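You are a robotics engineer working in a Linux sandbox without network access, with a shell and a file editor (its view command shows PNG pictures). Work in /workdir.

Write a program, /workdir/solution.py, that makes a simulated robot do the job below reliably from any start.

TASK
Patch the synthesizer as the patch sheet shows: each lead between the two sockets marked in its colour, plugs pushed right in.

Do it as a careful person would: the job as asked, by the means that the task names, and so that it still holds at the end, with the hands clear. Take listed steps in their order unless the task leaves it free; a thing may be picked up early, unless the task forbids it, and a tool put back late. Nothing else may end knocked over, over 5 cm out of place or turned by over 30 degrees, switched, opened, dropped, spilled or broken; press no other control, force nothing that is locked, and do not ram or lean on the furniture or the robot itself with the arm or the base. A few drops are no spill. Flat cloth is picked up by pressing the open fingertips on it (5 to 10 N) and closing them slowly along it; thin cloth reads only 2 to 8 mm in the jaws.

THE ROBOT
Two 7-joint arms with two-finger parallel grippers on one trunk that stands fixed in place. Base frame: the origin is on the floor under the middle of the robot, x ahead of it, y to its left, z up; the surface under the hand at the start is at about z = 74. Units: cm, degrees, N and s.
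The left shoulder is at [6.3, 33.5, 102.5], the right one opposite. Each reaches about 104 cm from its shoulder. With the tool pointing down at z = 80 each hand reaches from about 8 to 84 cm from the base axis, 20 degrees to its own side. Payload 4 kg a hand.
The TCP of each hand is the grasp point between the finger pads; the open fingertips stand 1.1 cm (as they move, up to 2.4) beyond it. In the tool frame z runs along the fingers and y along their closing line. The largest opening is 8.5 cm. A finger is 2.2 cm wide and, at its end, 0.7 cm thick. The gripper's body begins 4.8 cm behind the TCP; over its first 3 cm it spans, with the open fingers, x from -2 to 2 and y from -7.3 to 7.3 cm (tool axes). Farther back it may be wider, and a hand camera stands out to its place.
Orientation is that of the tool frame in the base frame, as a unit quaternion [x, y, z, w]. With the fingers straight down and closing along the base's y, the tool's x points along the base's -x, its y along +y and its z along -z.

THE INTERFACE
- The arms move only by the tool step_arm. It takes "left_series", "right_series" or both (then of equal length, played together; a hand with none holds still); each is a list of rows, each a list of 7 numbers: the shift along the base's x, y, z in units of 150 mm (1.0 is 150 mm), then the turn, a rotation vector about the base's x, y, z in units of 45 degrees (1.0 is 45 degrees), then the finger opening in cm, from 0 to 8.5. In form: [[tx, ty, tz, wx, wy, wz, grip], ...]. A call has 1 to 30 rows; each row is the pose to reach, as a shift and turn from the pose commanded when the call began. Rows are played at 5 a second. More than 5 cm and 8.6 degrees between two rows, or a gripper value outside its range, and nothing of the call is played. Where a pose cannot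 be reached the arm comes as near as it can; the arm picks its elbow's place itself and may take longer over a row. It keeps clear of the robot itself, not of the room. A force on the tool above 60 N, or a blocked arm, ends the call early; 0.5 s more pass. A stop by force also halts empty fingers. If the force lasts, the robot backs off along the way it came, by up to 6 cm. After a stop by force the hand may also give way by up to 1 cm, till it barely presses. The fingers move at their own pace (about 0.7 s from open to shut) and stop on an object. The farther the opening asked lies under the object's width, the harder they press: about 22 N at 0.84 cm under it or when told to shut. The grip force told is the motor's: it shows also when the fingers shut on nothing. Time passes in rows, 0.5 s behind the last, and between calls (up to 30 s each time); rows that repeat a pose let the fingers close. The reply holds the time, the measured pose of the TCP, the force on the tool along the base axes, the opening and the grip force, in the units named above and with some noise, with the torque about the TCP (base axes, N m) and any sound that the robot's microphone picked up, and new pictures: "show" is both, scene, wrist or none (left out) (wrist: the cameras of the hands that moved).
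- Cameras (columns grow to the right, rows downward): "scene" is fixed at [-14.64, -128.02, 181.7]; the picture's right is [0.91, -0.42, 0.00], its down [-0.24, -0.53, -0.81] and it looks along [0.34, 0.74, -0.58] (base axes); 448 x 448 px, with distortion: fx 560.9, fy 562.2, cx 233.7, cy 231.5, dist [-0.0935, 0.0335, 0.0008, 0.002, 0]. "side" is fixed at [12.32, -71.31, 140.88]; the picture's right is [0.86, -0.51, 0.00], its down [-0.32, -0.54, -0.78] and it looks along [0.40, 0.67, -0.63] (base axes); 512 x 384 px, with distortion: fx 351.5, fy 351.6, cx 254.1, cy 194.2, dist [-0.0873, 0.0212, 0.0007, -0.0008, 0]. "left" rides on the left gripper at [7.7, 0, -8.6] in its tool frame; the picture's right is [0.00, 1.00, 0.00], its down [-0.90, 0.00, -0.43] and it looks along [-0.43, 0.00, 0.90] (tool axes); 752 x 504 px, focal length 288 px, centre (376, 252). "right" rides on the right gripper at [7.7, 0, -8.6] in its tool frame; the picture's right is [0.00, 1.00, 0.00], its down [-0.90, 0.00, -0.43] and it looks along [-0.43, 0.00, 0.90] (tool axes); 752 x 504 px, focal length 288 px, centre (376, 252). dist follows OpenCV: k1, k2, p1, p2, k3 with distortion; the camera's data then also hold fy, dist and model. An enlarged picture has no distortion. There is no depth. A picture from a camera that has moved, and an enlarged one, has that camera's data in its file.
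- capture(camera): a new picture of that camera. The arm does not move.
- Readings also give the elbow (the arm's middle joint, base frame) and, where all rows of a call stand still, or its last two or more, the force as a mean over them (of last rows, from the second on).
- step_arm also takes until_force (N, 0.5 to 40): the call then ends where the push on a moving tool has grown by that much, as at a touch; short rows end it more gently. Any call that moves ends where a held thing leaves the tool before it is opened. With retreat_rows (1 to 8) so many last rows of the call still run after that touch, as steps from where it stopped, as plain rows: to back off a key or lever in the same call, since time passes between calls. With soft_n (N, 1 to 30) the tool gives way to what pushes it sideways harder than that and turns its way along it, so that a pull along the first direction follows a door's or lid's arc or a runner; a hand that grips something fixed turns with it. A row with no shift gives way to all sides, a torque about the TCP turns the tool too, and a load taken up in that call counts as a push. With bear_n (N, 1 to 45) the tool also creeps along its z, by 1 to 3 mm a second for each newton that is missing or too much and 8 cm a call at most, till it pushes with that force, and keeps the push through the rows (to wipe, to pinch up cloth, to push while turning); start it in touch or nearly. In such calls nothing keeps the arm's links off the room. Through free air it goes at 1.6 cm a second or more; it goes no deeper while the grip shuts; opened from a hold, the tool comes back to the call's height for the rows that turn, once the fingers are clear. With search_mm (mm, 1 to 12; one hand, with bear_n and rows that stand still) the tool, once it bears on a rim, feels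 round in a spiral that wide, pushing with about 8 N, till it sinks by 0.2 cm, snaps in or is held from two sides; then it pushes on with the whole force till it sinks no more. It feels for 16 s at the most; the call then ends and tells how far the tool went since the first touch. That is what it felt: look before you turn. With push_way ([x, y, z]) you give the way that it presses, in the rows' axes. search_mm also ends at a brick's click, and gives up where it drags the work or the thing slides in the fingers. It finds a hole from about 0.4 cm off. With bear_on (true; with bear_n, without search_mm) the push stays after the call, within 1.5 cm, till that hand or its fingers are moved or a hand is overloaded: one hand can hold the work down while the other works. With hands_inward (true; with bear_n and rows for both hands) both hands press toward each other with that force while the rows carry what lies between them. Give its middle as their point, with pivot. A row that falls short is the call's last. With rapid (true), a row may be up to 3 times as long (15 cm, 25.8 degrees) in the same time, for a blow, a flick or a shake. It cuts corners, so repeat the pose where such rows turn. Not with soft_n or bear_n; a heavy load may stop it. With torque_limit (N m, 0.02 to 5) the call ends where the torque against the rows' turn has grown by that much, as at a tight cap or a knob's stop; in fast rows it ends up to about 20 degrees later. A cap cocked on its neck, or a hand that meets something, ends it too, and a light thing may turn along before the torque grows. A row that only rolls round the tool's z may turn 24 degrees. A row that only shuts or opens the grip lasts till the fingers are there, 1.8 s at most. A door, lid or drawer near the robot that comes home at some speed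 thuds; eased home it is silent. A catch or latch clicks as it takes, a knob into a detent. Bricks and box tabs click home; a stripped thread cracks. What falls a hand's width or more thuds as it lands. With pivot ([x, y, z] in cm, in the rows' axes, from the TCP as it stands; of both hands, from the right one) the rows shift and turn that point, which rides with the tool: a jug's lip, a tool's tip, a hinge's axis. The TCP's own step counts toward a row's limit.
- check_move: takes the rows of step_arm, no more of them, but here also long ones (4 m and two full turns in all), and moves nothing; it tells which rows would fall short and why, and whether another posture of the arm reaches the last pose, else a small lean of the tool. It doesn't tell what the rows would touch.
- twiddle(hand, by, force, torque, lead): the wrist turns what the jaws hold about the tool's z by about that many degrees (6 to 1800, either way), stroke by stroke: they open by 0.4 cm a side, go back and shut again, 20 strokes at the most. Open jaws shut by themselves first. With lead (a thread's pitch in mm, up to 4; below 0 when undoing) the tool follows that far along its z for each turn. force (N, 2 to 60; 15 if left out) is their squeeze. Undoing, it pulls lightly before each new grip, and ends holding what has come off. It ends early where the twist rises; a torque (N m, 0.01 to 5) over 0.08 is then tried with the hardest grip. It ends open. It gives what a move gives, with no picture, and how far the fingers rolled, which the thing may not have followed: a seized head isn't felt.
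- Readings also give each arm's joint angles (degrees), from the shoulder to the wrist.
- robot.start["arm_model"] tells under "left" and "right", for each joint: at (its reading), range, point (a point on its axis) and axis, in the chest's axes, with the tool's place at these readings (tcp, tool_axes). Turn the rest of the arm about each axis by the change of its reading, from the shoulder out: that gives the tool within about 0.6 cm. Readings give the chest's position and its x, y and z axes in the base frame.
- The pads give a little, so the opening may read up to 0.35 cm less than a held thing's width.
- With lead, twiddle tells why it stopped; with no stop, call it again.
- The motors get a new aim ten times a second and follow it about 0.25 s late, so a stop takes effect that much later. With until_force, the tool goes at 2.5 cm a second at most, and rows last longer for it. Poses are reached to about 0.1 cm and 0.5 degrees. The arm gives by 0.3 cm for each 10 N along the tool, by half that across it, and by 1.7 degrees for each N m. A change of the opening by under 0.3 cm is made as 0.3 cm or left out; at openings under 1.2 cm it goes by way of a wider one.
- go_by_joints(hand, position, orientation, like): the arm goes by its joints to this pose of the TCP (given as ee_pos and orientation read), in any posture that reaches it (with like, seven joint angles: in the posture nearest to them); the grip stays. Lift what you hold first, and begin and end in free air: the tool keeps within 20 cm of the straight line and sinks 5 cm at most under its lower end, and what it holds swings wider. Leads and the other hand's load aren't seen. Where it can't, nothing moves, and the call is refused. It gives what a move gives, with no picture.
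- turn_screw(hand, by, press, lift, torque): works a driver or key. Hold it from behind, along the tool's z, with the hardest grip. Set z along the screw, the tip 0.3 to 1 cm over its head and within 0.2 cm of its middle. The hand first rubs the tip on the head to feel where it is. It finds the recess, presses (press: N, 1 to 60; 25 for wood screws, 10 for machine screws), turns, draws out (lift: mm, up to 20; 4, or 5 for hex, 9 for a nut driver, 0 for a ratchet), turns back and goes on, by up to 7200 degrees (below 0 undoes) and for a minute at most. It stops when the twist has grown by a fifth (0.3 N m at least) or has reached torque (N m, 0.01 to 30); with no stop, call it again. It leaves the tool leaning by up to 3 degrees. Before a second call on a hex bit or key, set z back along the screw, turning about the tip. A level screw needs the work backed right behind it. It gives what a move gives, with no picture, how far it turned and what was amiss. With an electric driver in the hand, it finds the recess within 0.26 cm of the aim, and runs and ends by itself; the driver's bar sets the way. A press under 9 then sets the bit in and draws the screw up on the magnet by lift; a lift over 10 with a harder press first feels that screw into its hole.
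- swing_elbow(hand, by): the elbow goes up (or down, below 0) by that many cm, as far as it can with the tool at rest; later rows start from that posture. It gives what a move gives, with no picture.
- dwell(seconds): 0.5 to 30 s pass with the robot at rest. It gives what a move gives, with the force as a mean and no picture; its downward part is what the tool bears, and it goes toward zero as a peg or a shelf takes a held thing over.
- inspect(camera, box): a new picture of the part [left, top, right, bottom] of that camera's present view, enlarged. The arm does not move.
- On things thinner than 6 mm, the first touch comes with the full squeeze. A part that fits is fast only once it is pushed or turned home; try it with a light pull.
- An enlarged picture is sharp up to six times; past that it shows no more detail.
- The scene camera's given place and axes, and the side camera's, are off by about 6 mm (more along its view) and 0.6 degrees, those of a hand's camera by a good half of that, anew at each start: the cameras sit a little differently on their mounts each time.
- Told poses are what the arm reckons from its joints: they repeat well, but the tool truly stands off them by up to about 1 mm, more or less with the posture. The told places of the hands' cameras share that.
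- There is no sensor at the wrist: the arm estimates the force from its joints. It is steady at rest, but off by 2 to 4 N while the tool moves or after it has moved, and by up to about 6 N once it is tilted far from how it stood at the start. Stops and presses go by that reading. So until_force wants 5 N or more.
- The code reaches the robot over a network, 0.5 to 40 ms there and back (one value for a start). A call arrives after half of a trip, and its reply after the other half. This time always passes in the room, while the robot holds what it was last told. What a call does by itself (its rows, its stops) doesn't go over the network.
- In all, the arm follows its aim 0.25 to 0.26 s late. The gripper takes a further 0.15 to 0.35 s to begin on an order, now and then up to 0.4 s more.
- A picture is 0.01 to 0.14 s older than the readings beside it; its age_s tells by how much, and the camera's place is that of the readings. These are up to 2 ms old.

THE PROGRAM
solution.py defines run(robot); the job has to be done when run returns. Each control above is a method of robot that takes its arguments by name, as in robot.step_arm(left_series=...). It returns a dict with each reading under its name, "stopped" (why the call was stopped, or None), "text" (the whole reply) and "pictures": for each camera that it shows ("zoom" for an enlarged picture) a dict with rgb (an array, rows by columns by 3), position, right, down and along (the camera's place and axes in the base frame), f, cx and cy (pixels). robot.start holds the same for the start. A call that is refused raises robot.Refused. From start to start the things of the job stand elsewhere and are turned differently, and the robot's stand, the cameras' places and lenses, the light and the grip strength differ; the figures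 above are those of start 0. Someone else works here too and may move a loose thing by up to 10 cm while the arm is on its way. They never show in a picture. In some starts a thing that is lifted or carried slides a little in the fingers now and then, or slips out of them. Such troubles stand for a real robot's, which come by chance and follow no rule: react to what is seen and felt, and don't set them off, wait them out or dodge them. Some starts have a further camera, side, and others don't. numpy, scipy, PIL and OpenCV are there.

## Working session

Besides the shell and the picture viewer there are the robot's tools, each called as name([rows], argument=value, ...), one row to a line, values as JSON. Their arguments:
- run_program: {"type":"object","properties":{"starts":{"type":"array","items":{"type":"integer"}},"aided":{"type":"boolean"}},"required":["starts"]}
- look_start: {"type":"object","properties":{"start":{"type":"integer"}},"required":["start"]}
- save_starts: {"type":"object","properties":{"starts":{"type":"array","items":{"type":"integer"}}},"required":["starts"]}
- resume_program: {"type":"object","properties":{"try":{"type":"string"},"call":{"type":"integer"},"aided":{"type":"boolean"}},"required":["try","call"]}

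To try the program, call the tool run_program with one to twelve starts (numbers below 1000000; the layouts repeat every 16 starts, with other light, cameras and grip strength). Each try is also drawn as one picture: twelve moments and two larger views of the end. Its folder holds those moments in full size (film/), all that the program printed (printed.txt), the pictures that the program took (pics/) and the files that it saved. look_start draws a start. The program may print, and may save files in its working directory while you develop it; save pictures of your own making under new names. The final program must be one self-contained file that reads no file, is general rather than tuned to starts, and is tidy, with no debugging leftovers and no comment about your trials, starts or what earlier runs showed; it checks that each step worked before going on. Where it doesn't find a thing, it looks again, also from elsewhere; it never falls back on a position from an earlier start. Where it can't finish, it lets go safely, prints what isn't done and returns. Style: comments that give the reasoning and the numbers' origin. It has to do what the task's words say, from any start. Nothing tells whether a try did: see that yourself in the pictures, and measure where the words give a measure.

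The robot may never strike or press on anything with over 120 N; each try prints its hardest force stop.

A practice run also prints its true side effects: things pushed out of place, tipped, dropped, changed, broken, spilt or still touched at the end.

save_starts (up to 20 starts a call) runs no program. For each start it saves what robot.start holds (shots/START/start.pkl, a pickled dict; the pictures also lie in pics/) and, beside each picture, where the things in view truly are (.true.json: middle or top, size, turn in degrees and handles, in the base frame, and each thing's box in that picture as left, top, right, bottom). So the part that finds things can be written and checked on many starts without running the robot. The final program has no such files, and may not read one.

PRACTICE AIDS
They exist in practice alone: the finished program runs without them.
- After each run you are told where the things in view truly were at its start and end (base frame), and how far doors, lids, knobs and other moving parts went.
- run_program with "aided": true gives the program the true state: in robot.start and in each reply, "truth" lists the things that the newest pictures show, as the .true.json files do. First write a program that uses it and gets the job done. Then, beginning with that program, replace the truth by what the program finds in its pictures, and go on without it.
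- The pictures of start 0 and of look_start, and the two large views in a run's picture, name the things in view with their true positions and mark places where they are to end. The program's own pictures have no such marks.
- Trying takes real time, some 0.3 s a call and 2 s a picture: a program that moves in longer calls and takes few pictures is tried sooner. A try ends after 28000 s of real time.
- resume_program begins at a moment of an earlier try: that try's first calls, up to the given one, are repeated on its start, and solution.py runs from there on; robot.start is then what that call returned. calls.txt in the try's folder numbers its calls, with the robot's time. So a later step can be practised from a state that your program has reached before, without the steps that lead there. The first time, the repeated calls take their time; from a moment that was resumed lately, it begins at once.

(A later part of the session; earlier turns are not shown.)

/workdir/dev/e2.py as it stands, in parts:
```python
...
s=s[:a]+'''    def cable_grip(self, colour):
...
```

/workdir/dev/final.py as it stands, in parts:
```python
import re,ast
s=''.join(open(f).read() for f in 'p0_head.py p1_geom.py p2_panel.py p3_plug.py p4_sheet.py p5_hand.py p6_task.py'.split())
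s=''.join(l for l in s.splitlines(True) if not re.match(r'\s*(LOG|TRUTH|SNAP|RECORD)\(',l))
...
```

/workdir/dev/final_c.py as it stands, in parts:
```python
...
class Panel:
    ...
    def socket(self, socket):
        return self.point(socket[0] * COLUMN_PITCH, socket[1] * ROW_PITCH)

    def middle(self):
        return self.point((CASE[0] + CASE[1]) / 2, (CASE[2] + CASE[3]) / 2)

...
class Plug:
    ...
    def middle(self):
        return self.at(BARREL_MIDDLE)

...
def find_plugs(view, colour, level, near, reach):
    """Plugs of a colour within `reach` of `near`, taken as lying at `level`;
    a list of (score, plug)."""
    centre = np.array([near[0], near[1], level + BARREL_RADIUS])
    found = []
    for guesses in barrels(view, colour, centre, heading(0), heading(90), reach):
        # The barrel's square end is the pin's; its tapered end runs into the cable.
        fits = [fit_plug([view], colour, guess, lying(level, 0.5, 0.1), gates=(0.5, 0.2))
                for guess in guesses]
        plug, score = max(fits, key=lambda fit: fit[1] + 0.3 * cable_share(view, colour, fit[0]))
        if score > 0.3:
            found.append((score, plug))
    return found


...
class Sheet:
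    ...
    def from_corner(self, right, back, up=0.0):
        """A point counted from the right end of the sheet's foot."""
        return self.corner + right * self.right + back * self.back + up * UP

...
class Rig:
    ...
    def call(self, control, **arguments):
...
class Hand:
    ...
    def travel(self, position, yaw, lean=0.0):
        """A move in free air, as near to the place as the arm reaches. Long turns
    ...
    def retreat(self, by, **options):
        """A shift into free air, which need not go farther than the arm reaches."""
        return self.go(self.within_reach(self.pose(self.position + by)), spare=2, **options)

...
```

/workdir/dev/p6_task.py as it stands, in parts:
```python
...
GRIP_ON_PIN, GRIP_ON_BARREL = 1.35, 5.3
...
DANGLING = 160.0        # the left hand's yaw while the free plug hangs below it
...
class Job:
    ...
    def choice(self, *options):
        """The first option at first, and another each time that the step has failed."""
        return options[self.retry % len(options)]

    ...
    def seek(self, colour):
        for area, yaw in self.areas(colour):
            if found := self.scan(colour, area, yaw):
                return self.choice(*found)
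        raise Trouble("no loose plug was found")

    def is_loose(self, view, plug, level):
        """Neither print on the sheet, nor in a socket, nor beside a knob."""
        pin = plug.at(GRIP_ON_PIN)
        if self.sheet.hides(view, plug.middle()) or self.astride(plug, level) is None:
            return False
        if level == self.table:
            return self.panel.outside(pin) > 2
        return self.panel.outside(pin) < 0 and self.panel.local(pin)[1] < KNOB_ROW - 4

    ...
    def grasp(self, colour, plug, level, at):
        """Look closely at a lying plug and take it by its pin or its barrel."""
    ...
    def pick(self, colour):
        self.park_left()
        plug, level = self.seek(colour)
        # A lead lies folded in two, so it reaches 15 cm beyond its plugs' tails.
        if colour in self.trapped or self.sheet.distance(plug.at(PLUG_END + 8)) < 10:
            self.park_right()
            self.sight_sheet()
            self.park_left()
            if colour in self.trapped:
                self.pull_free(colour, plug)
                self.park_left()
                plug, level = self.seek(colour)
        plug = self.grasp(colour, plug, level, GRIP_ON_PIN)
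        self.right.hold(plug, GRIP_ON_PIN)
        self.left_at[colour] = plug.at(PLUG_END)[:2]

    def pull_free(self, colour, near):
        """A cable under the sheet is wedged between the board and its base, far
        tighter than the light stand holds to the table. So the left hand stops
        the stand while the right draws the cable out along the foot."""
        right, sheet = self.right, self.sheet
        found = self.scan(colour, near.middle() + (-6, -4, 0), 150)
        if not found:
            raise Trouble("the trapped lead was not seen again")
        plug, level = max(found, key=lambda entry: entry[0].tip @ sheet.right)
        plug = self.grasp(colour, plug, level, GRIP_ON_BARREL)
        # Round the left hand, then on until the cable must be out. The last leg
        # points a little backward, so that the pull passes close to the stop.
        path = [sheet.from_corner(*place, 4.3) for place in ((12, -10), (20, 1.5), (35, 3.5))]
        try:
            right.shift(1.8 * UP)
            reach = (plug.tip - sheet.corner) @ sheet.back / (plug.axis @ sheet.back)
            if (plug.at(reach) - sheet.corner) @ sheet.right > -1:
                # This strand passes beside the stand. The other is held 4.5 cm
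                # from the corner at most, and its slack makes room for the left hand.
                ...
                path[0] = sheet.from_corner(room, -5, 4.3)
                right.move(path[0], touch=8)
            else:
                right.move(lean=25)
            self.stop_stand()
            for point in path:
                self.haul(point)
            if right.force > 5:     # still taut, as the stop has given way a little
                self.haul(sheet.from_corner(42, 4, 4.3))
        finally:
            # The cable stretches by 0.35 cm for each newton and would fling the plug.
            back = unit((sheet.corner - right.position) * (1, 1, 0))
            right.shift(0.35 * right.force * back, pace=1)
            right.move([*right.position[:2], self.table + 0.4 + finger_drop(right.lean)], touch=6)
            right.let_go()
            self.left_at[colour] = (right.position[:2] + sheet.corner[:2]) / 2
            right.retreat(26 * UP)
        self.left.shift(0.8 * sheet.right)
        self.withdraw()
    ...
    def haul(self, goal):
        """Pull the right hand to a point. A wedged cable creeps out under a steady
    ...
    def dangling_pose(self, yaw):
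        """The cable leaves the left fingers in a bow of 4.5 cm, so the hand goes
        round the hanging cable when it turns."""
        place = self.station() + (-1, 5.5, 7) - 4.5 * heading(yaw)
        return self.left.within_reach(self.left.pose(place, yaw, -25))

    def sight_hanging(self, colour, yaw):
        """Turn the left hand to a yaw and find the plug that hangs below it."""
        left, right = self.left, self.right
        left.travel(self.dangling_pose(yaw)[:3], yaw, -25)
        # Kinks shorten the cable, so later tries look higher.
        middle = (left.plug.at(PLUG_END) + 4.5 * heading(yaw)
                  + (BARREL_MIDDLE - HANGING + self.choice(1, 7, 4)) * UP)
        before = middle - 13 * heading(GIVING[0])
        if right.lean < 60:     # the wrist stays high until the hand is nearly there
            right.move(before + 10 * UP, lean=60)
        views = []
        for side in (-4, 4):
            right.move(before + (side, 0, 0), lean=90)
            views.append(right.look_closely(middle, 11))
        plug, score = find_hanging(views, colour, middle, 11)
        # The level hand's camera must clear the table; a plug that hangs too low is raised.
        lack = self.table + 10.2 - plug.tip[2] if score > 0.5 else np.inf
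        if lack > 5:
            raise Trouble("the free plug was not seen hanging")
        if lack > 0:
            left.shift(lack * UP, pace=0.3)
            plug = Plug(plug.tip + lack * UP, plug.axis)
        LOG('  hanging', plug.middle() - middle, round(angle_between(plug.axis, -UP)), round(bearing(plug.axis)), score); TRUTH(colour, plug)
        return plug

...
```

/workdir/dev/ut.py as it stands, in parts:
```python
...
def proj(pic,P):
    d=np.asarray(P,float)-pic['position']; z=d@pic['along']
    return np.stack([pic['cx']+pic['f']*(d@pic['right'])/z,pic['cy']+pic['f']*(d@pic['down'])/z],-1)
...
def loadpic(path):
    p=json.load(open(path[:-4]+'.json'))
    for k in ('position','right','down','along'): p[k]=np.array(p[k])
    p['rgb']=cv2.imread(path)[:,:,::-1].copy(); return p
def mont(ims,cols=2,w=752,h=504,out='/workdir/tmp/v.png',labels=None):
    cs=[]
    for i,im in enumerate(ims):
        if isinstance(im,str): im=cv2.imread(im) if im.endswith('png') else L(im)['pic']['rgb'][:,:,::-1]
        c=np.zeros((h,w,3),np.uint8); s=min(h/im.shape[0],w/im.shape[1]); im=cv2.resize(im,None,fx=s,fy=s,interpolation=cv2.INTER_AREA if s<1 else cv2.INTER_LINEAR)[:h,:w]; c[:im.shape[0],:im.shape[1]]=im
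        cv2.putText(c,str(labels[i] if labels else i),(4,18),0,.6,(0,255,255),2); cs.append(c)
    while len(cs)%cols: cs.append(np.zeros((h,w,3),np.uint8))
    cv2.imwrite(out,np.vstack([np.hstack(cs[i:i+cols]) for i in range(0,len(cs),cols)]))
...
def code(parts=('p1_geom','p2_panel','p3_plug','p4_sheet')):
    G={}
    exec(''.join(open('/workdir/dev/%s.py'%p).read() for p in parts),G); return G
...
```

View /workdir/tmp/v.png

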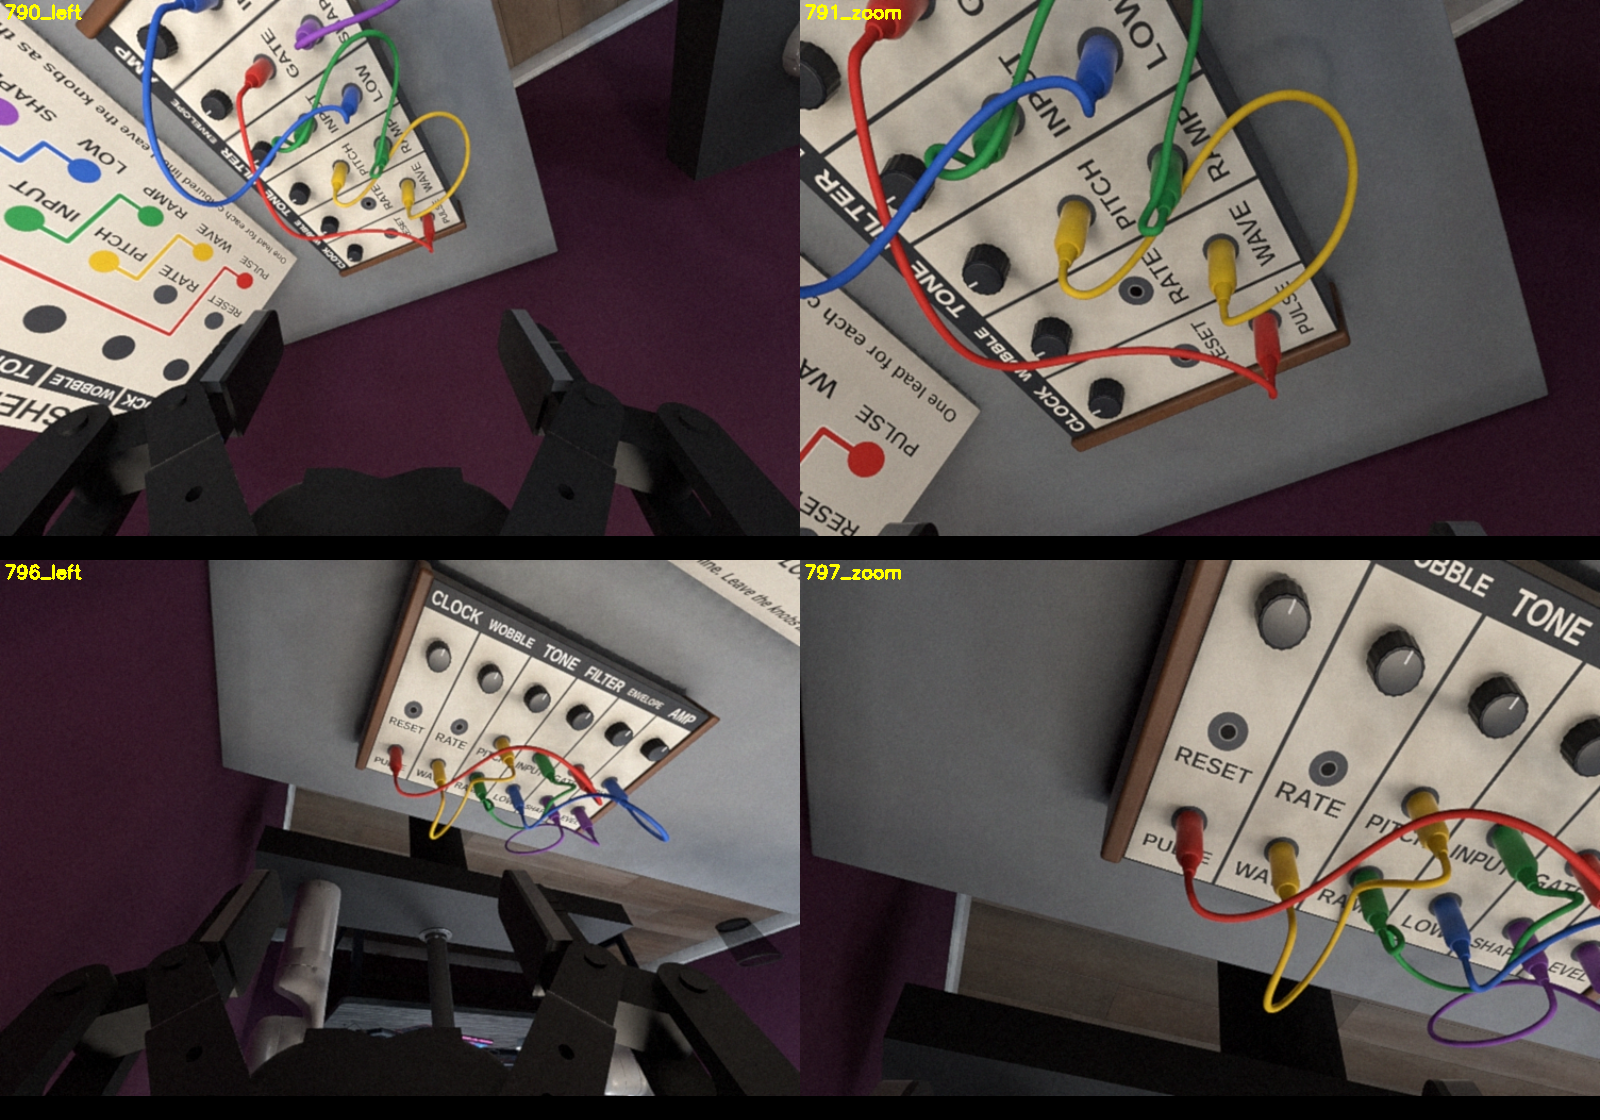

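```bash
cd /workdir/dev; python3 - <<'E'
from ut import *
ims=[];lab=[]
for k in ('785_left','787_left','788_zoom','796_left','770_left','741_left'):
    p=loadpic('../runs/055_start500011/pics/%s.png'%k)
    for nm,P in (('blue51',(52.6,3.7,80.2)),('red41',(52.7,9.0,80.2))):
        u,v=proj(p,P); d=np.linalg.norm(np.array(P)-p['position']); h=int(3.2*p['f']/d)
        im=cv2.copyMakeBorder(p['rgb'][:,:,::-1].copy(),300,300,300,300,0)
        u,v=int(u)+300,int(v)+300
        if h<v<im.shape[0]-h and h<u<im.shape[1]-h:
            ims.append(cv2.resize(im[v-h:v+h,u-h:u+h],(380,380),interpolation=cv2.INTER_CUBIC)); lab.append(k+' '+nm)
mont(ims,cols=4,w=380,h=380,labels=lab)
E
sed -n '630,652p' ../runs/055_start500011/calls.txt | tr '\n' ';'
```

```text
630 1479.2 s inspect;631 1480.9 s step_arm;632 1484.1 s step_arm;633 1484.8 s step_arm;634 1486.0 s step_arm;635 1489.8 s step_arm;636 1493.1 s step_arm;637 1495.5 s step_arm;638 1498.0 s step_arm;639 1505.1 s step_arm;640 1508.6 s step_arm;641 1512.9 s step_arm;642 1513.0 s capture;643 1517.2 s step_arm;644 1520.8 s step_arm;645 1522.5 s step_arm;646 1522.5 s inspect;647 1524.3 s step_arm;648 1524.3 s inspect;649 1526.7 s step_arm;650 1528.9 s step_arm;651 1531.0 s step_arm;652 1533.0 s step_arm;
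```

View /workdir/tmp/v.png

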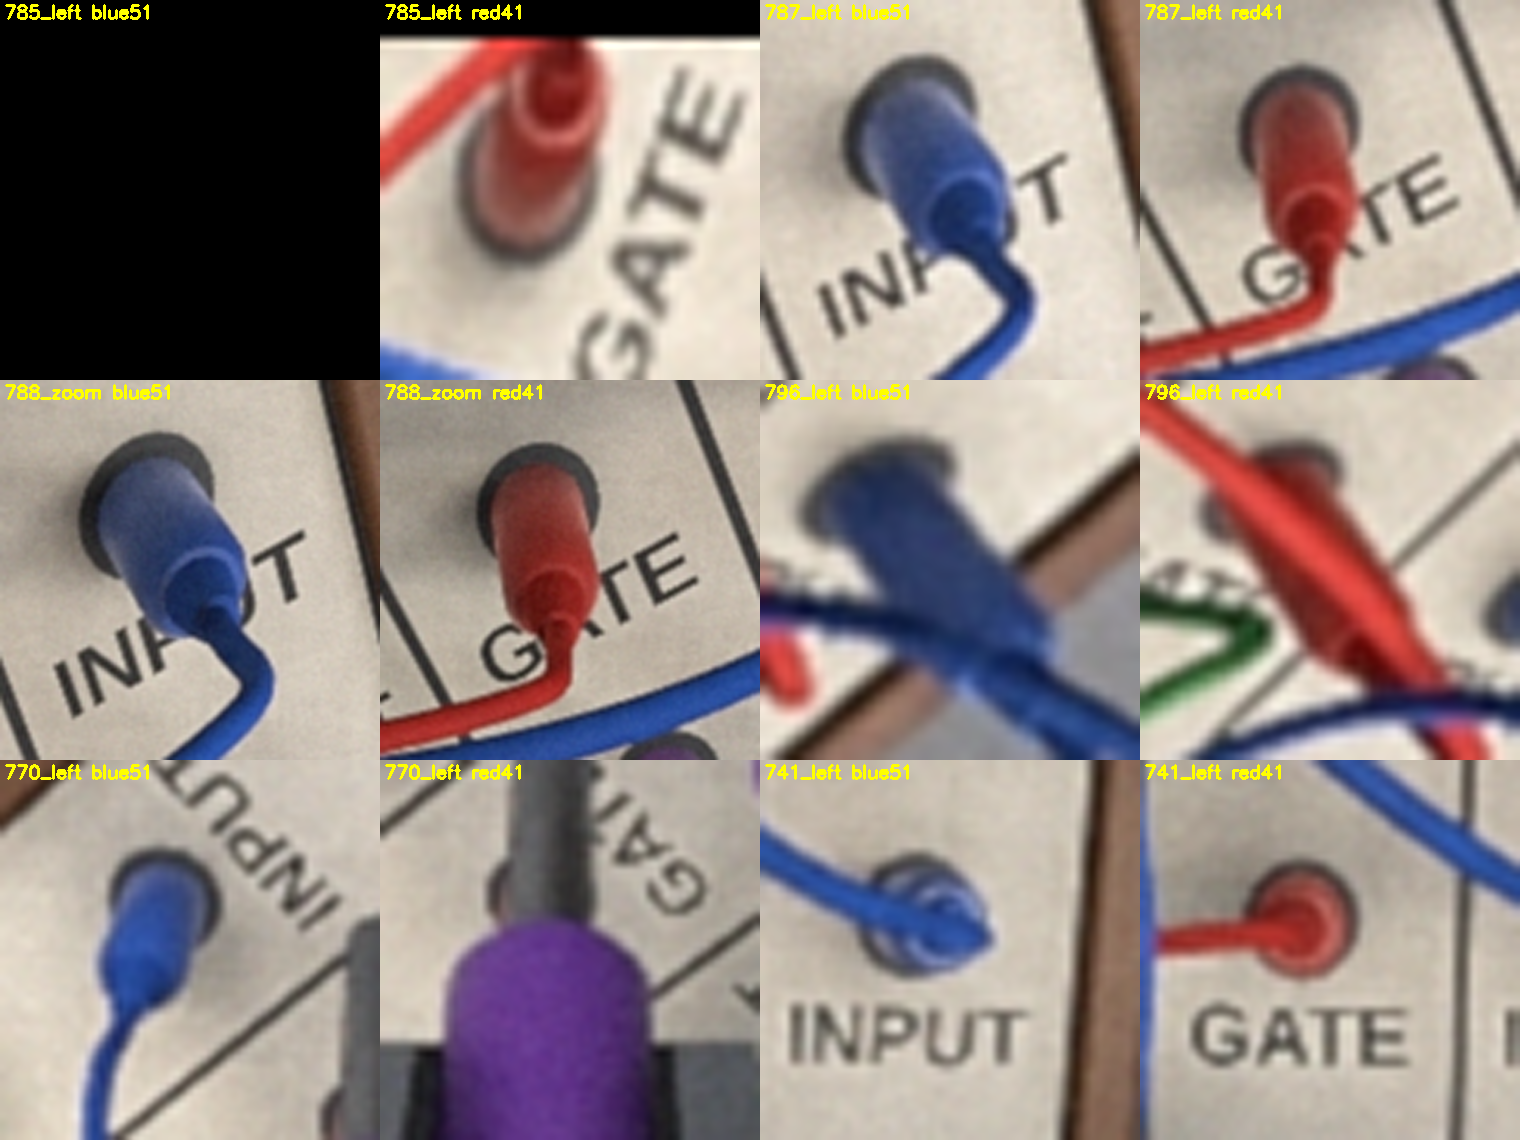

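```bash
cd /workdir/dev; grep -n "def barrel_front" -A36 p3_plug.py; python3 - <<'E'
from ut import *
G=code()
import itertools
for k in ('788_zoom','787_left','770_left','796_left'):
    v=G['View'](loadpic('../runs/055_start500011/pics/%s.png'%k))
    out=[]
    for col,P in (('blue',(52.6,3.7)),('red',(52.7,9.0)),('green',(52.8,14.3)),('yellow',(52.8,19.6)),('blue',(47.6,14.4)),('purple',(47.5,9.1)),('purple',(47.5,3.8))):
        f=G['barrel_front'](v,col,G['seated'](np.array([*P,79.2])))
        out.append((col,P,None if f is None else round(float(f-3),2)))
    print(k,out)
E
sed -n '612,642p' ../runs/055_start500011/calls.txt | tr '\n' ';'; grep -h -B1 -A4 "  pushed" ../runs/053_start107/log.txt | cut -c1-220 | sed -n 1,8p;  grep -h "  pushed" ../runs/053*/log.txt | tr '\n' ' ' | sed -E 's/pushed ([0-9]\.[0-9]{2})[0-9]*/\1/g'
```

```text
212:def barrel_front(view, colour, plug):
213-    """How far from the supposed tip the colour begins along the plug's near
214-    side, or None if no barrel shows there. Unlike the outline's width, this
215-    edge stays sharp in the shade between the fingers."""
216-    side = unit(np.cross(plug.axis, plug.middle() - view.position))
217-    near = plug.tip + (BARREL_RADIUS - 0.05) * np.cross(plug.axis, side)
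218-    along = np.arange(0.5, PLUG_END, 0.02)
219-    mask = colour_masks(view)[colour].astype(np.float32)
220-    strip = view.sample(mask, lattice(near, side, plug.axis, np.linspace(-0.5, 0.5, 11), -along))
221-    # The barrel is the first stretch of colour that is 0.8 cm long. A quarter
222-    # of its width will do, as gloss and shade take the colour off the rest.
223-    solid = ndimage.binary_opening(strip.mean(1) > 0.25, np.ones(40))
224-    # Seen from behind, the barrel's bevel puts the edge 0.08 cm farther back.
225-    return float(along[solid.argmax()]) - 0.08 if solid.any() and not solid[0] else None
226-
227-
228-def find_hanging(views, colour, guess, reach):
229-    """The plug that hangs within `reach` of the point `guess`, from two views,
230-    and its score. A kink in the cable may hold it askew."""
231-    rays = [[unit(pair[0].middle() - view.position)
232-             for pair in barrels(view, colour, guess, unit(np.cross(UP, guess - view.position)),
233-                                 UP, reach)] for view in views]
234-    axes = [-UP] + [unit(heading(way) - UP) for way in range(0, 360, 60)]
235-    best = (None, 0.0)
236-    for axis, (first, second) in itertools.product(axes, itertools.product(*rays)):
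237-        baseline = views[1].position - views[0].position
238-        lengths = np.linalg.lstsq(np.column_stack([first, -second]), baseline, rcond=None)[0]
239-        middle = views[0].position + lengths[0] * first
240-        miss = np.linalg.norm(views[1].position + lengths[1] * second - middle)
241-        if miss < 1.5 and np.linalg.norm(middle - guess) < reach and best[1] < 0.7:
242-            fit = fit_plug(views, colour, Plug(middle + BARREL_MIDDLE * axis, axis),
243-                           lambda plug: plug.axis[:2], gates=WIDE_GATES)
244-            best = max(best, fit, key=lambda fit: fit[1])
245-    return best
246-
247-
248-def seated(hole):
788_zoom [('blue', (52.6, 3.7), -2.22), ('red', (52.7, 9.0), -1.86), ('green', (52.8, 14.3), -1.08), ('yellow', (52.8, 19.6), 0.5), ('blue', (47.6, 14.4), -0.88), ('purple', (47.5, 9.1), -1.5), ('purple', (47.5, 3.8), -1.5)]
787_left [('blue', (52.6, 3.7), -2.02), ('red', (52.7, 9.0), -1.88), ('green', (52.8, 14.3), -1.0), ('yellow', (52.8, 19.6), 0.48), ('blue', (47.6, 14.4), -0.8), ('purple', (47.5, 9.1), -1.52), ('purple', (47.5, 3.8), -1.52)]
770_left [('blue', (52.6, 3.7), -0.14), ('red', (52.7, 9.0), None), ('green', (52.8, 14.3), None), ('yellow', (52.8, 19.6), -0.94), ('blue', (47.6, 14.4), -0.04), ('purple', (47.5, 9.1), -1.92), ('purple', (47.5, 3.8), None)]
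796_left [('blue', (52.6, 3.7), -0.96), ('red', (52.7, 9.0), -1.98), ('green', (52.8, 14.3), -0.68), ('yellow', (52.8, 19.6), -1.24), ('blue', (47.6, 14.4), -0.94), ('purple', (47.5, 9.1), -0.94), ('purple', (47.5, 3.8), -0.9)]
612 1443.7 s step_arm;613 1445.2 s step_arm;614 1450.0 s step_arm;615 1451.7 s step_arm;616 1451.8 s inspect;617 1453.5 s step_arm;618 1453.6 s inspect;619 1455.5 s step_arm;620 1456.7 s step_arm;621 1458.8 s step_arm;622 1460.8 s step_arm;623 1462.9 s step_arm;624 1464.4 s step_arm;625 1467.8 s step_arm;626 1472.2 s step_arm;627 1472.2 s capture;628 1473.5 s inspect;629 1479.2 s step_arm;630 1479.2 s inspect;631 1480.9 s step_arm;632 1484.1 s step_arm;633 1484.8 s step_arm;634 1486.0 s step_arm;635 1489.8 s step_arm;636 1493.1 s step_arm;637 1495.5 s step_arm;638 1498.0 s step_arm;639 1505.1 s step_arm;640 1508.6 s step_arm;641 1512.9 s step_arm;642 1513.0 s capture;#87 t=198 step_ l push>glide p=[48.1  25.07 82.78] y=-170 l=20 F=[-4.2, -0.2, 19.0] w=1.4 g=43.5 q=18 45 19 88 -18 70 -2 heard: snap
  pushed 2.99345950980819
#88 t=201 step_ l insert>let_go>set_grip>rest p=[48.09 25.07 82.78] y=-170 l=20 F=[-0.6, -0.9, 1.3] w=2.52 g=0.0 q=18 45 19 88 -18 70 -2 
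#89 t=203 step_ l shift>glide p=[49.79 25.4  86.62] y=-170 l=20 F=[-1.5, -0.8, -0.5] w=2.52 g=0.1 q=17 43 20 82 -17 77 -3 
#90 t=210 step_ l withdraw>glide p=[ 49.77  25.39 103.16] y=-170 l=20 F=[-0.1, 0.9, 0.3] w=2.52 g=0.0 q=16 34 20 66 -14 101 -8 
STEP yellow hand_over_second
--
#113 t=259 step_ l push>glide p=[52.89 19.37 82.63] y=94 l=20 F=[-2.8, 3.0, 15.7] w=1.4 g=43.9 q=33 45 10 86 12 60 54 heard: snap
  3.03   2.98   2.97   3.02   3.00   2.98   2.99   2.98   2.98   3.02   3.03   3.02   3.03   2.99   2.99   3.03   2.98   3.01   3.02   2.99   3.00   2.99   3.01   3.00   2.99   2.99   3.04   2.99   3.00   2.97   2.99   3.00   2.96   2.98   2.99   3.00   3.00   3.00   3.01   3.01 
```

```bash
cd /workdir/dev; cat > seat.py <<'E'
import sys
from ut import *
G=code()
run='../runs/'+sys.argv[1]
fs=sorted(glob.glob(run+'/pics/*_left.png'))
V=G['View']; P=G['Panel']
v=V(loadpic(fs[1]))
panel=G['find_panel'](v,79.2,P([40,30,79.2],0),32,np.arange(-60,61,4),{})
S=[]
for f in fs[3:7]:
    v=V(loadpic(f)); _,p=G['match_panel'](v,79.2,panel.middle(),2.5,panel.yaw+np.arange(-4,4.1)); r=G['find_rings'](v,p,0.9)
    if len(r)>=6: S.append((v.picture,r))
mount,panel,mis=G['calibrate'](S,panel,[3,3,0.05,3]); print(len(S),mount,panel.origin,panel.yaw,mis)
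W={'red':[(0,0),(4,1)],'yellow':[(1,0),(2,1)],'green':[(2,0),(3,1)],'blue':[(3,0),(5,1)],'purple':[(4,0),(5,0)]}
al=sorted(glob.glob(run+'/pics/*.png'))
for f in al[-int(sys.argv[2]):]:
    v=V(loadpic(f),mount); out=[]
    for c,ss in W.items():
        for s in ss:
            fr=G['barrel_front'](v,c,G['seated'](panel.socket(s)))
            out.append('%s%d%d %s'%(c[0],*s,'  -  ' if fr is None else '%5.2f'%(fr-3)))
    print(os.path.basename(f),' | '.join(out))
E
python3 seat.py 055_start500011 7; python3 seat.py 055_start600011 5
```

```text
4 [ 0.38  0.48  0.08 -0.    0.    0.  ] [47.8  30.25 79.18] -0.8727990340048938 0.1564336137021206
785_left.png r00  0.12 | r41 -0.54 | y10  0.34 | y21 -0.24 | g20   -   | g31  2.84 | b30  0.86 | b51   -   | p40  1.04 | p50   -  
787_left.png r00 -1.38 | r41 -0.06 | y10 -1.22 | y21  1.42 | g20  0.02 | g31  0.00 | b30 -0.18 | b51  0.16 | p40 -0.12 | p50 -0.12
788_zoom.png r00 -1.50 | r41  0.00 | y10 -0.94 | y21  1.36 | g20  0.02 | g31  0.00 | b30 -0.14 | b51 -0.02 | p40 -0.08 | p50 -0.10
790_left.png r00  0.24 | r41  0.06 | y10 -0.04 | y21  0.08 | g20   -   | g31  0.16 | b30 -0.06 | b51  1.98 | p40  0.06 | p50   -  
791_zoom.png r00  0.16 | r41  1.44 | y10  0.08 | y21  0.06 | g20   -   | g31  0.02 | b30  0.02 | b51   -   | p40   -   | p50   -  
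796_left.png r00  0.04 | r41 -1.50 | y10 -0.02 | y21  0.06 | g20  2.12 | g31  0.16 | b30  0.06 | b51  0.06 | p40  0.04 | p50  0.02
797_zoom.png r00  0.14 | r41 -1.32 | y10  0.12 | y21  0.12 | g20  1.92 | g31  0.18 | b30  0.10 | b51   -   | p40  0.06 | p50  0.06
4 [ 0.25 -0.17 -0.53  0.   -0.    0.  ] [47.83 30.35 79.16] -0.8154552572818817 0.2605461851582616
605_zoom.png r00   -   | r41  0.06 | y10   -   | y21  0.06 | g20  0.02 | g31  0.02 | b30  1.46 | b51 -0.06 | p40  0.04 | p50  1.22
607_left.png r00 -0.02 | r41  0.06 | y10  0.02 | y21  0.34 | g20  0.00 | g31 -0.04 | b30 -0.08 | b51 -0.16 | p40 -0.02 | p50  0.60
608_zoom.png r00  0.08 | r41  0.04 | y10  0.08 | y21  0.38 | g20  0.02 | g31 -0.02 | b30 -0.02 | b51 -0.10 | p40 -0.04 | p50  1.46
613_left.png r00 -0.02 | r41  1.38 | y10  0.02 | y21 -0.02 | g20  0.02 | g31  0.04 | b30  0.30 | b51 -0.02 | p40  0.44 | p50 -0.02
614_zoom.png r00   -   | r41  0.64 | y10   -   | y21 -0.02 | g20  0.02 | g31  0.02 | b30  0.16 | b51  0.00 | p40  0.30 | p50  0.06
```

```bash
cd /workdir/dev; cat > hang.py <<'E'
import sys
from ut import *
G=code()
def pairs(run):
    fs=sorted(glob.glob('../runs/%s/pics/*_zoom.png'%run)); out=[]
    for f in fs:
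        p=json.load(open(f[:-4]+'.json'))
        if p['along'][1]>0.8 and p['position'][2]<100: out.append(f)
    return list(zip(out[::2],out[1::2]))
ims=[];lab=[]
for run,col,sel in (('055_start900008','purple',slice(-2,None)),('055_start600011','green',slice(1,4)),('055_start500011','green',slice(1,7))):
    for a,b in pairs(run)[sel]:
        vs=[G['View'](loadpic(k)) for k in (a,b)]
        mid=(vs[0].position+vs[1].position)/2+[0,21.6,7.7]
        p,s=G['find_hanging'](vs,col,mid,11)
        print(run,os.path.basename(a),'mid',mid,p and (p.tip,p.axis),round(s,2))
        ims+=[a,b]; lab+=[run[-6:]+' '+os.path.basename(k)[:3] for k in (a,b)]
mont(ims,cols=6,w=320,h=240,labels=lab)
E
python3 hang.py
```

```text
055_start900008 462_zoom.png mid [38.01 -3.05 90.63] (array([38.13, -1.6 , 84.58]), array([-0.02,  0.16, -0.99])) 0.37
055_start900008 473_zoom.png mid [38.08 -3.09 96.62] (array([38.31, -2.56, 84.4 ]), array([ 0.01,  0.02, -1.  ])) 0.68
055_start600011 273_zoom.png mid [42.   -8.5  90.58] (array([46.67, -6.63, 87.8 ]), array([ 0.75,  0.16, -0.64])) 0.92
055_start600011 278_zoom.png mid [42.87 -7.97 90.52] (array([47.88, -0.3 , 90.39]), array([ 0.73,  0.05, -0.68])) 0.29
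055_start600011 290_zoom.png mid [42.09 -8.47 96.47] (array([ 46.37, -11.24,  87.73]), array([ 0.47, -0.62, -0.63])) 0.86
055_start500011 278_zoom.png mid [42.06 -8.65 90.39] (array([45.43, -5.39, 87.15]), array([ 0.58,  0.47, -0.66])) 0.96
055_start500011 283_zoom.png mid [43.3  -8.02 90.42] (array([ 46.1 , -10.87,  85.81]), array([ 0.63,  0.2 , -0.75])) 0.27
055_start500011 295_zoom.png mid [42.13 -8.67 96.45] (array([45.58, -7.51, 87.1 ]), array([ 0.59,  0.48, -0.65])) 0.47
055_start500011 305_zoom.png mid [42.09 -8.65 93.52] (array([45.56, -5.42, 87.19]), array([ 0.57,  0.5 , -0.65])) 0.93
055_start500011 310_zoom.png mid [43.38 -8.03 93.49] (array([45.54, -5.52, 87.17]), array([ 0.58,  0.49, -0.65])) 0.93
055_start500011 319_zoom.png mid [41.9  -9.21 93.19] (array([41.7 , -3.87, 86.66]), array([-0.14,  0.71, -0.69])) 0.96
```

View /workdir/tmp/v.png

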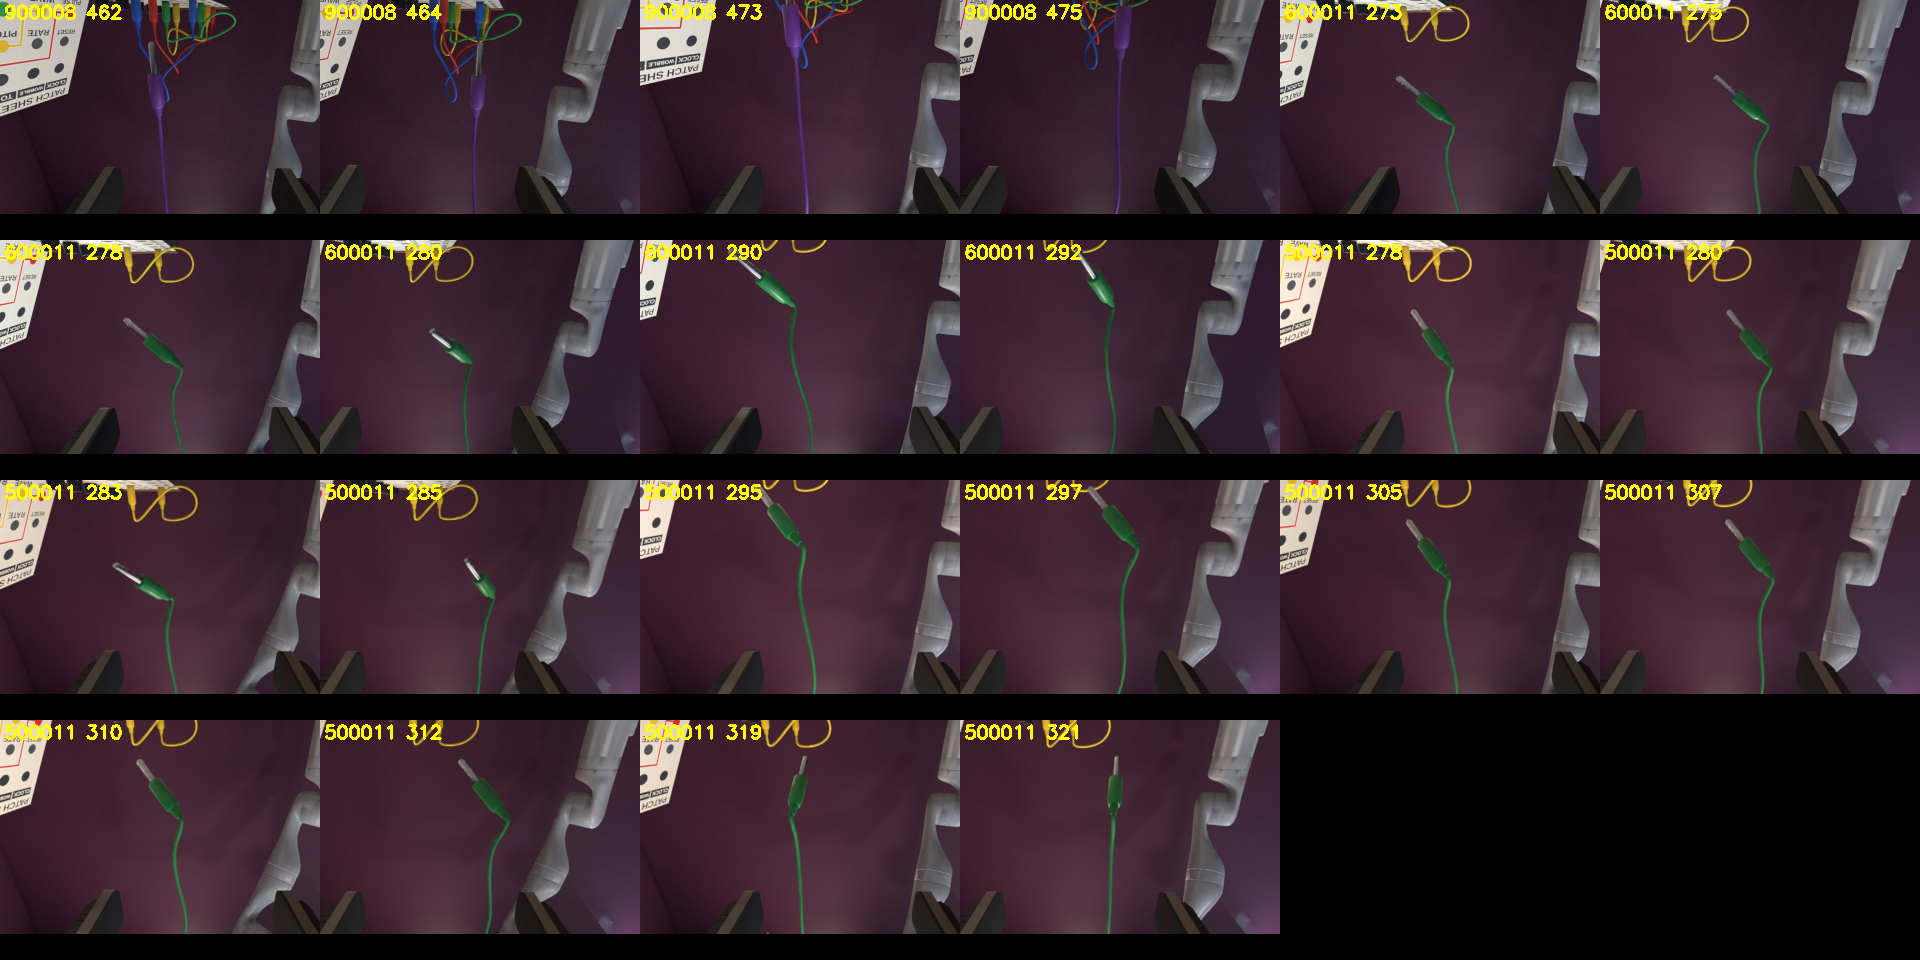

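```bash
cd /workdir/dev; python3 - <<'E'
from ut import *
G=code()
ims=[];lab=[]
for run in ('055_start500011','055_start600011','053_start107','052_start91','055_start700007','054_start119','055_start800009','054_start121'):
    fs=sorted(glob.glob('../runs/%s/pics/*.png'%run))
    last=[i for i,f in enumerate(fs) if f.endswith('left.png') and json.load(open(f[:-4]+'.json'))['along'][0]>0.4 and int(os.path.basename(f)[:3])<300 and G['read_sheet'](G['View'](loadpic(f)),74,45)][-1]
    f=next(f for f in fs[last:] if f.endswith('right.png')); z=next(f for f in fs[last:] if f.endswith('zoom.png'))
    im=cv2.imread(f)[0:300,130:620]
    ims+=[im,z]; lab+=[run[9:]+' '+os.path.basename(f)[:3],'picked']
mont(ims,cols=4,w=470,h=290,labels=lab)
E
grep -h "found" ../runs/053_start10[357]/log.txt | cut -c1-160 | awk 'NF>0' | grep -n "" | sed -n '2,4p;9,11p;16,21p'
```

```text
2:  found [(0.9, array([39.52,  7.71, 73.89]), -171), (0.74, array([38.84, 11.45, 74.18]), -171)]
3:  found [(0.91, array([39.6 ,  7.38, 74.6 ]), -169), (0.78, array([38.9 , 11.17, 74.54]), -168)]
4:  found [(0.92, array([ 51.03, -34.46,  74.75]), -144), (0.22, array([49.02, -2.5 , 74.76]), 133)]
9:  found [(0.9, array([46.57, -8.12, 73.96]), -173), (0.75, array([46.  , -4.08, 73.96]), -174)]
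10:  found [(0.86, array([46.39, -8.47, 74.45]), -173), (0.8, array([45.8 , -4.48, 74.19]), -172)]
11:  found [(0.88, array([ 58.68, -38.09,  74.46]), -147), (0.87, array([ 58.86, -12.17,  74.14]), 136)]
16:  found [(0.91, array([56.55, -9.5 , 73.32]), 172), (0.6, array([56.97, -5.39, 73.17]), 170)]
17:  found [(0.91, array([56.22, -9.88, 74.23]), 174), (0.69, array([56.71, -5.94, 74.3 ]), 173)]
18:  found [(0.18, array([ 64.08, -38.96,  74.55]), 164), (0.89, array([65.33, -8.81, 75.42]), 145)]
19:  found [(0.09, array([ 64.11, -39.06,  74.45]), 165), (0.85, array([65.55, -8.48, 75.2 ]), 140)]
20:  found [(0.75, array([ 75.05, -45.53,  74.21]), 164), (0.87, array([ 65.9 , -16.76,  74.63]), 163)]
21:  found [(0.92, array([ 45.83, -35.1 ,  75.55]), 174), (0.82, array([ 46.28, -31.33,  75.3 ]), 174)]
```

View /workdir/tmp/v.png

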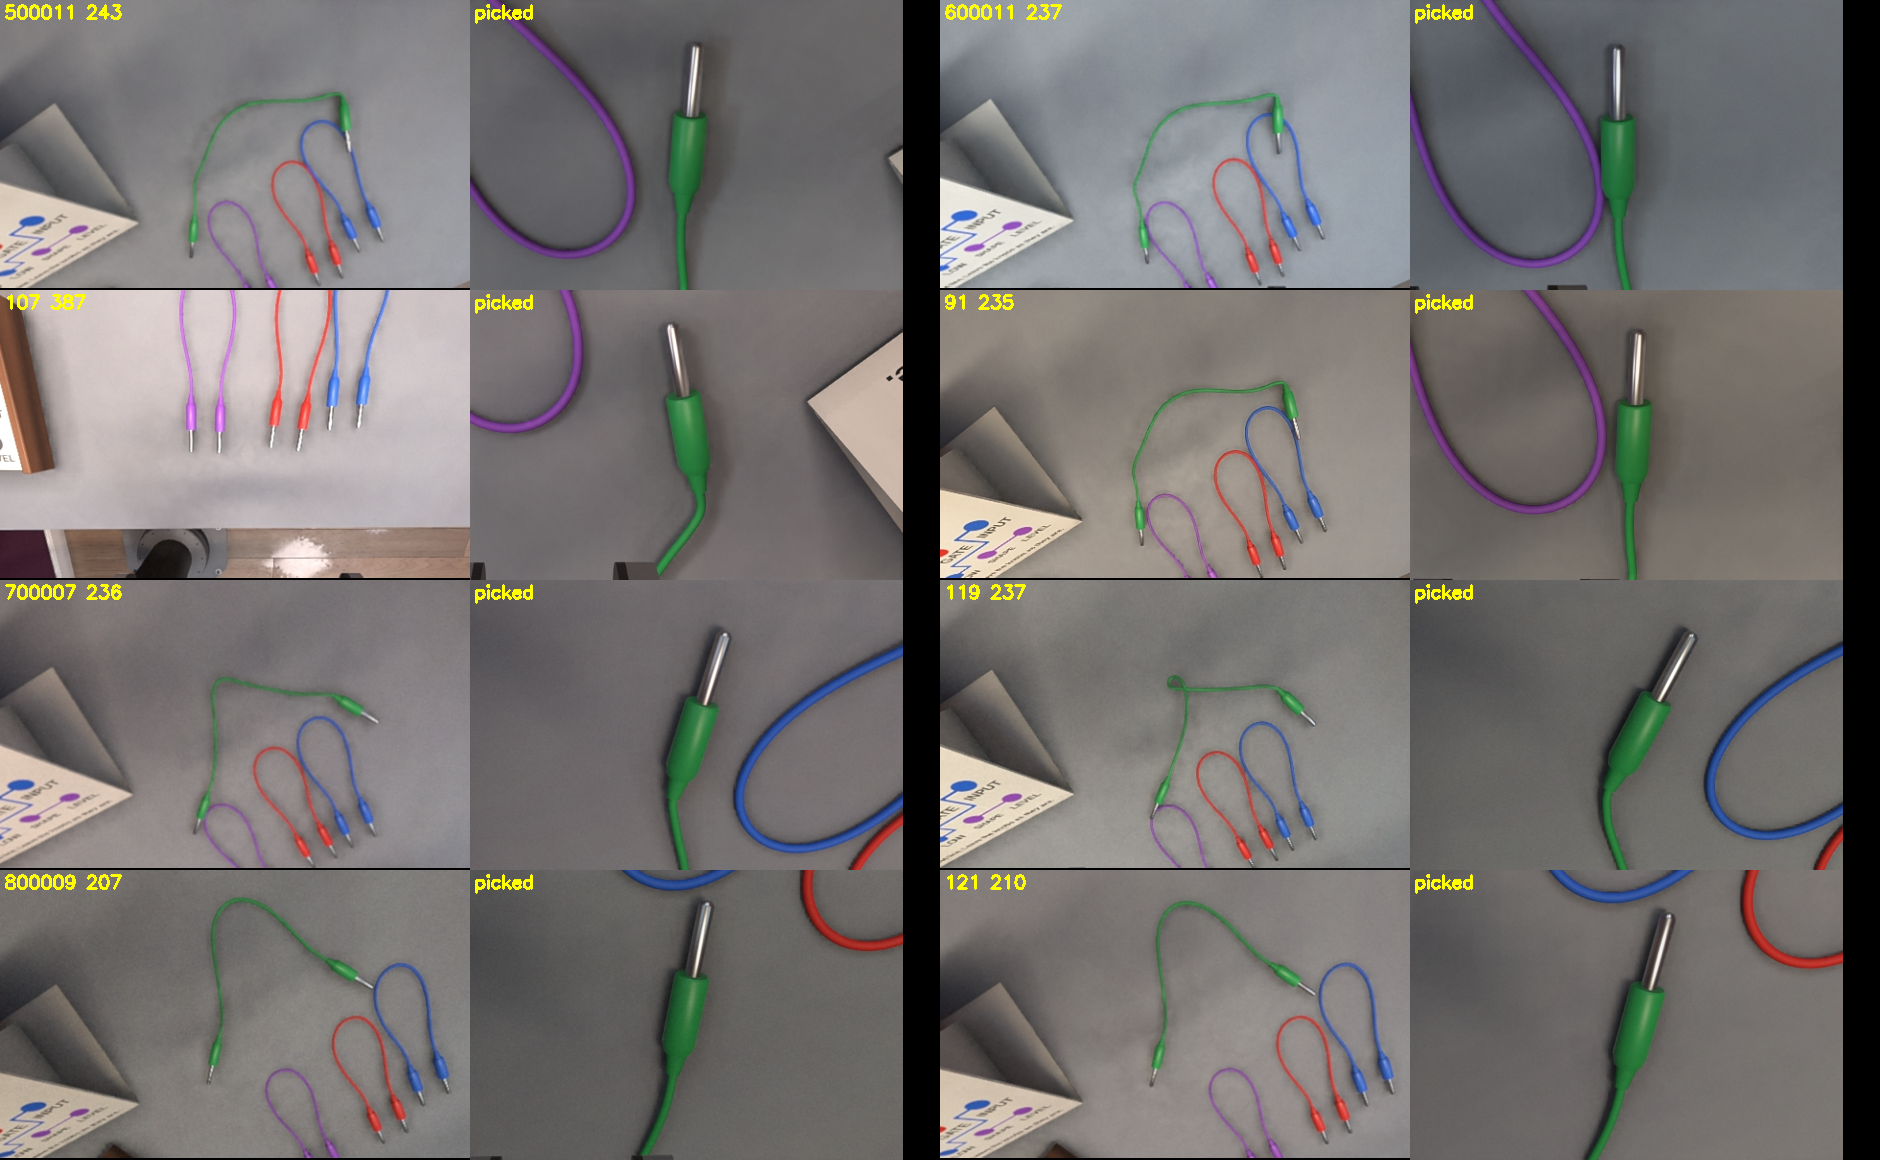

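```bash
cd /workdir/dev; cp p6_task.py p6_task_c.py; cat > e13.py <<'E'
def sub(f,a,b):
    s=open(f).read(); assert s.count(a)==1,(f,a,s.count(a)); open(f,'w').write(s.replace(a,b))
f='p6_task.py'
sub(f,'''                return self.choice(*found)
''','''                return found
''')
sub(f,'''        plug, level = self.seek(colour)
        # A lead lies folded''','''        plug, level = self.choice(*self.seek(colour))
        # A lead lies folded''')
sub(f,'''                plug, level = self.seek(colour)
        plug = self.grasp''','''                # The cable is kinked at the hauled plug, which would hang askew if left free.
                plug, level = self.rightmost(self.seek(colour))
        plug = self.grasp''')
sub(f,'''    def is_loose(self, view, plug, level):
''','''    def rightmost(self, found):
        return max(found, key=lambda entry: entry[0].tip @ self.sheet.right)

    def is_loose(self, view, plug, level):
''')
sub(f,'''        plug, level = max(found, key=lambda entry: entry[0].tip @ sheet.right)
        plug = self.grasp(colour, plug, level, GRIP_ON_BARREL)
''','''        plug = self.grasp(colour, *self.rightmost(found), GRIP_ON_BARREL)
''')
sub(f,'''                self.haul(sheet.from_corner(42, 4, 4.3))
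''','''                self.haul(sheet.from_corner(42, 4, 4.3))
            right.retreat(6 * sheet.back, touch=6)      # to lie behind the other leads
''')
sub(f,'''        left.travel(self.dangling_pose(yaw)[:3], yaw, -25)
''','''        left.travel(self.dangling_pose(yaw)[:3], yaw, -25)
        if self.retry or yaw != DANGLING:       # a plug that hangs askew goes on turning a while
            self.rig.call("dwell", seconds=8)
''')
E
python3 e13.py; python3 final.py; cp ../solution.py final_d.py; diff final_c.py final_d.py
```

```text
1958 lines
1162c1162
<                 return self.choice(*found)
---
>                 return found
1164a1165,1167
>     def rightmost(self, found):
>         return max(found, key=lambda entry: entry[0].tip @ self.sheet.right)
> 
1226c1229
<         plug, level = self.seek(colour)
---
>         plug, level = self.choice(*self.seek(colour))
1235c1238,1239
<                 plug, level = self.seek(colour)
---
>                 # The cable is kinked at the hauled plug, which would hang askew if left free.
>                 plug, level = self.rightmost(self.seek(colour))
1248,1249c1252
<         plug, level = max(found, key=lambda entry: entry[0].tip @ sheet.right)
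<         plug = self.grasp(colour, plug, level, GRIP_ON_BARREL)
---
>         plug = self.grasp(colour, *self.rightmost(found), GRIP_ON_BARREL)
1268a1272
>             right.retreat(6 * sheet.back, touch=6)      # to lie behind the other leads
1442a1447,1448
>         if self.retry or yaw != DANGLING:       # a plug that hangs askew goes on turning a while
>             self.rig.call("dwell", seconds=8)
```

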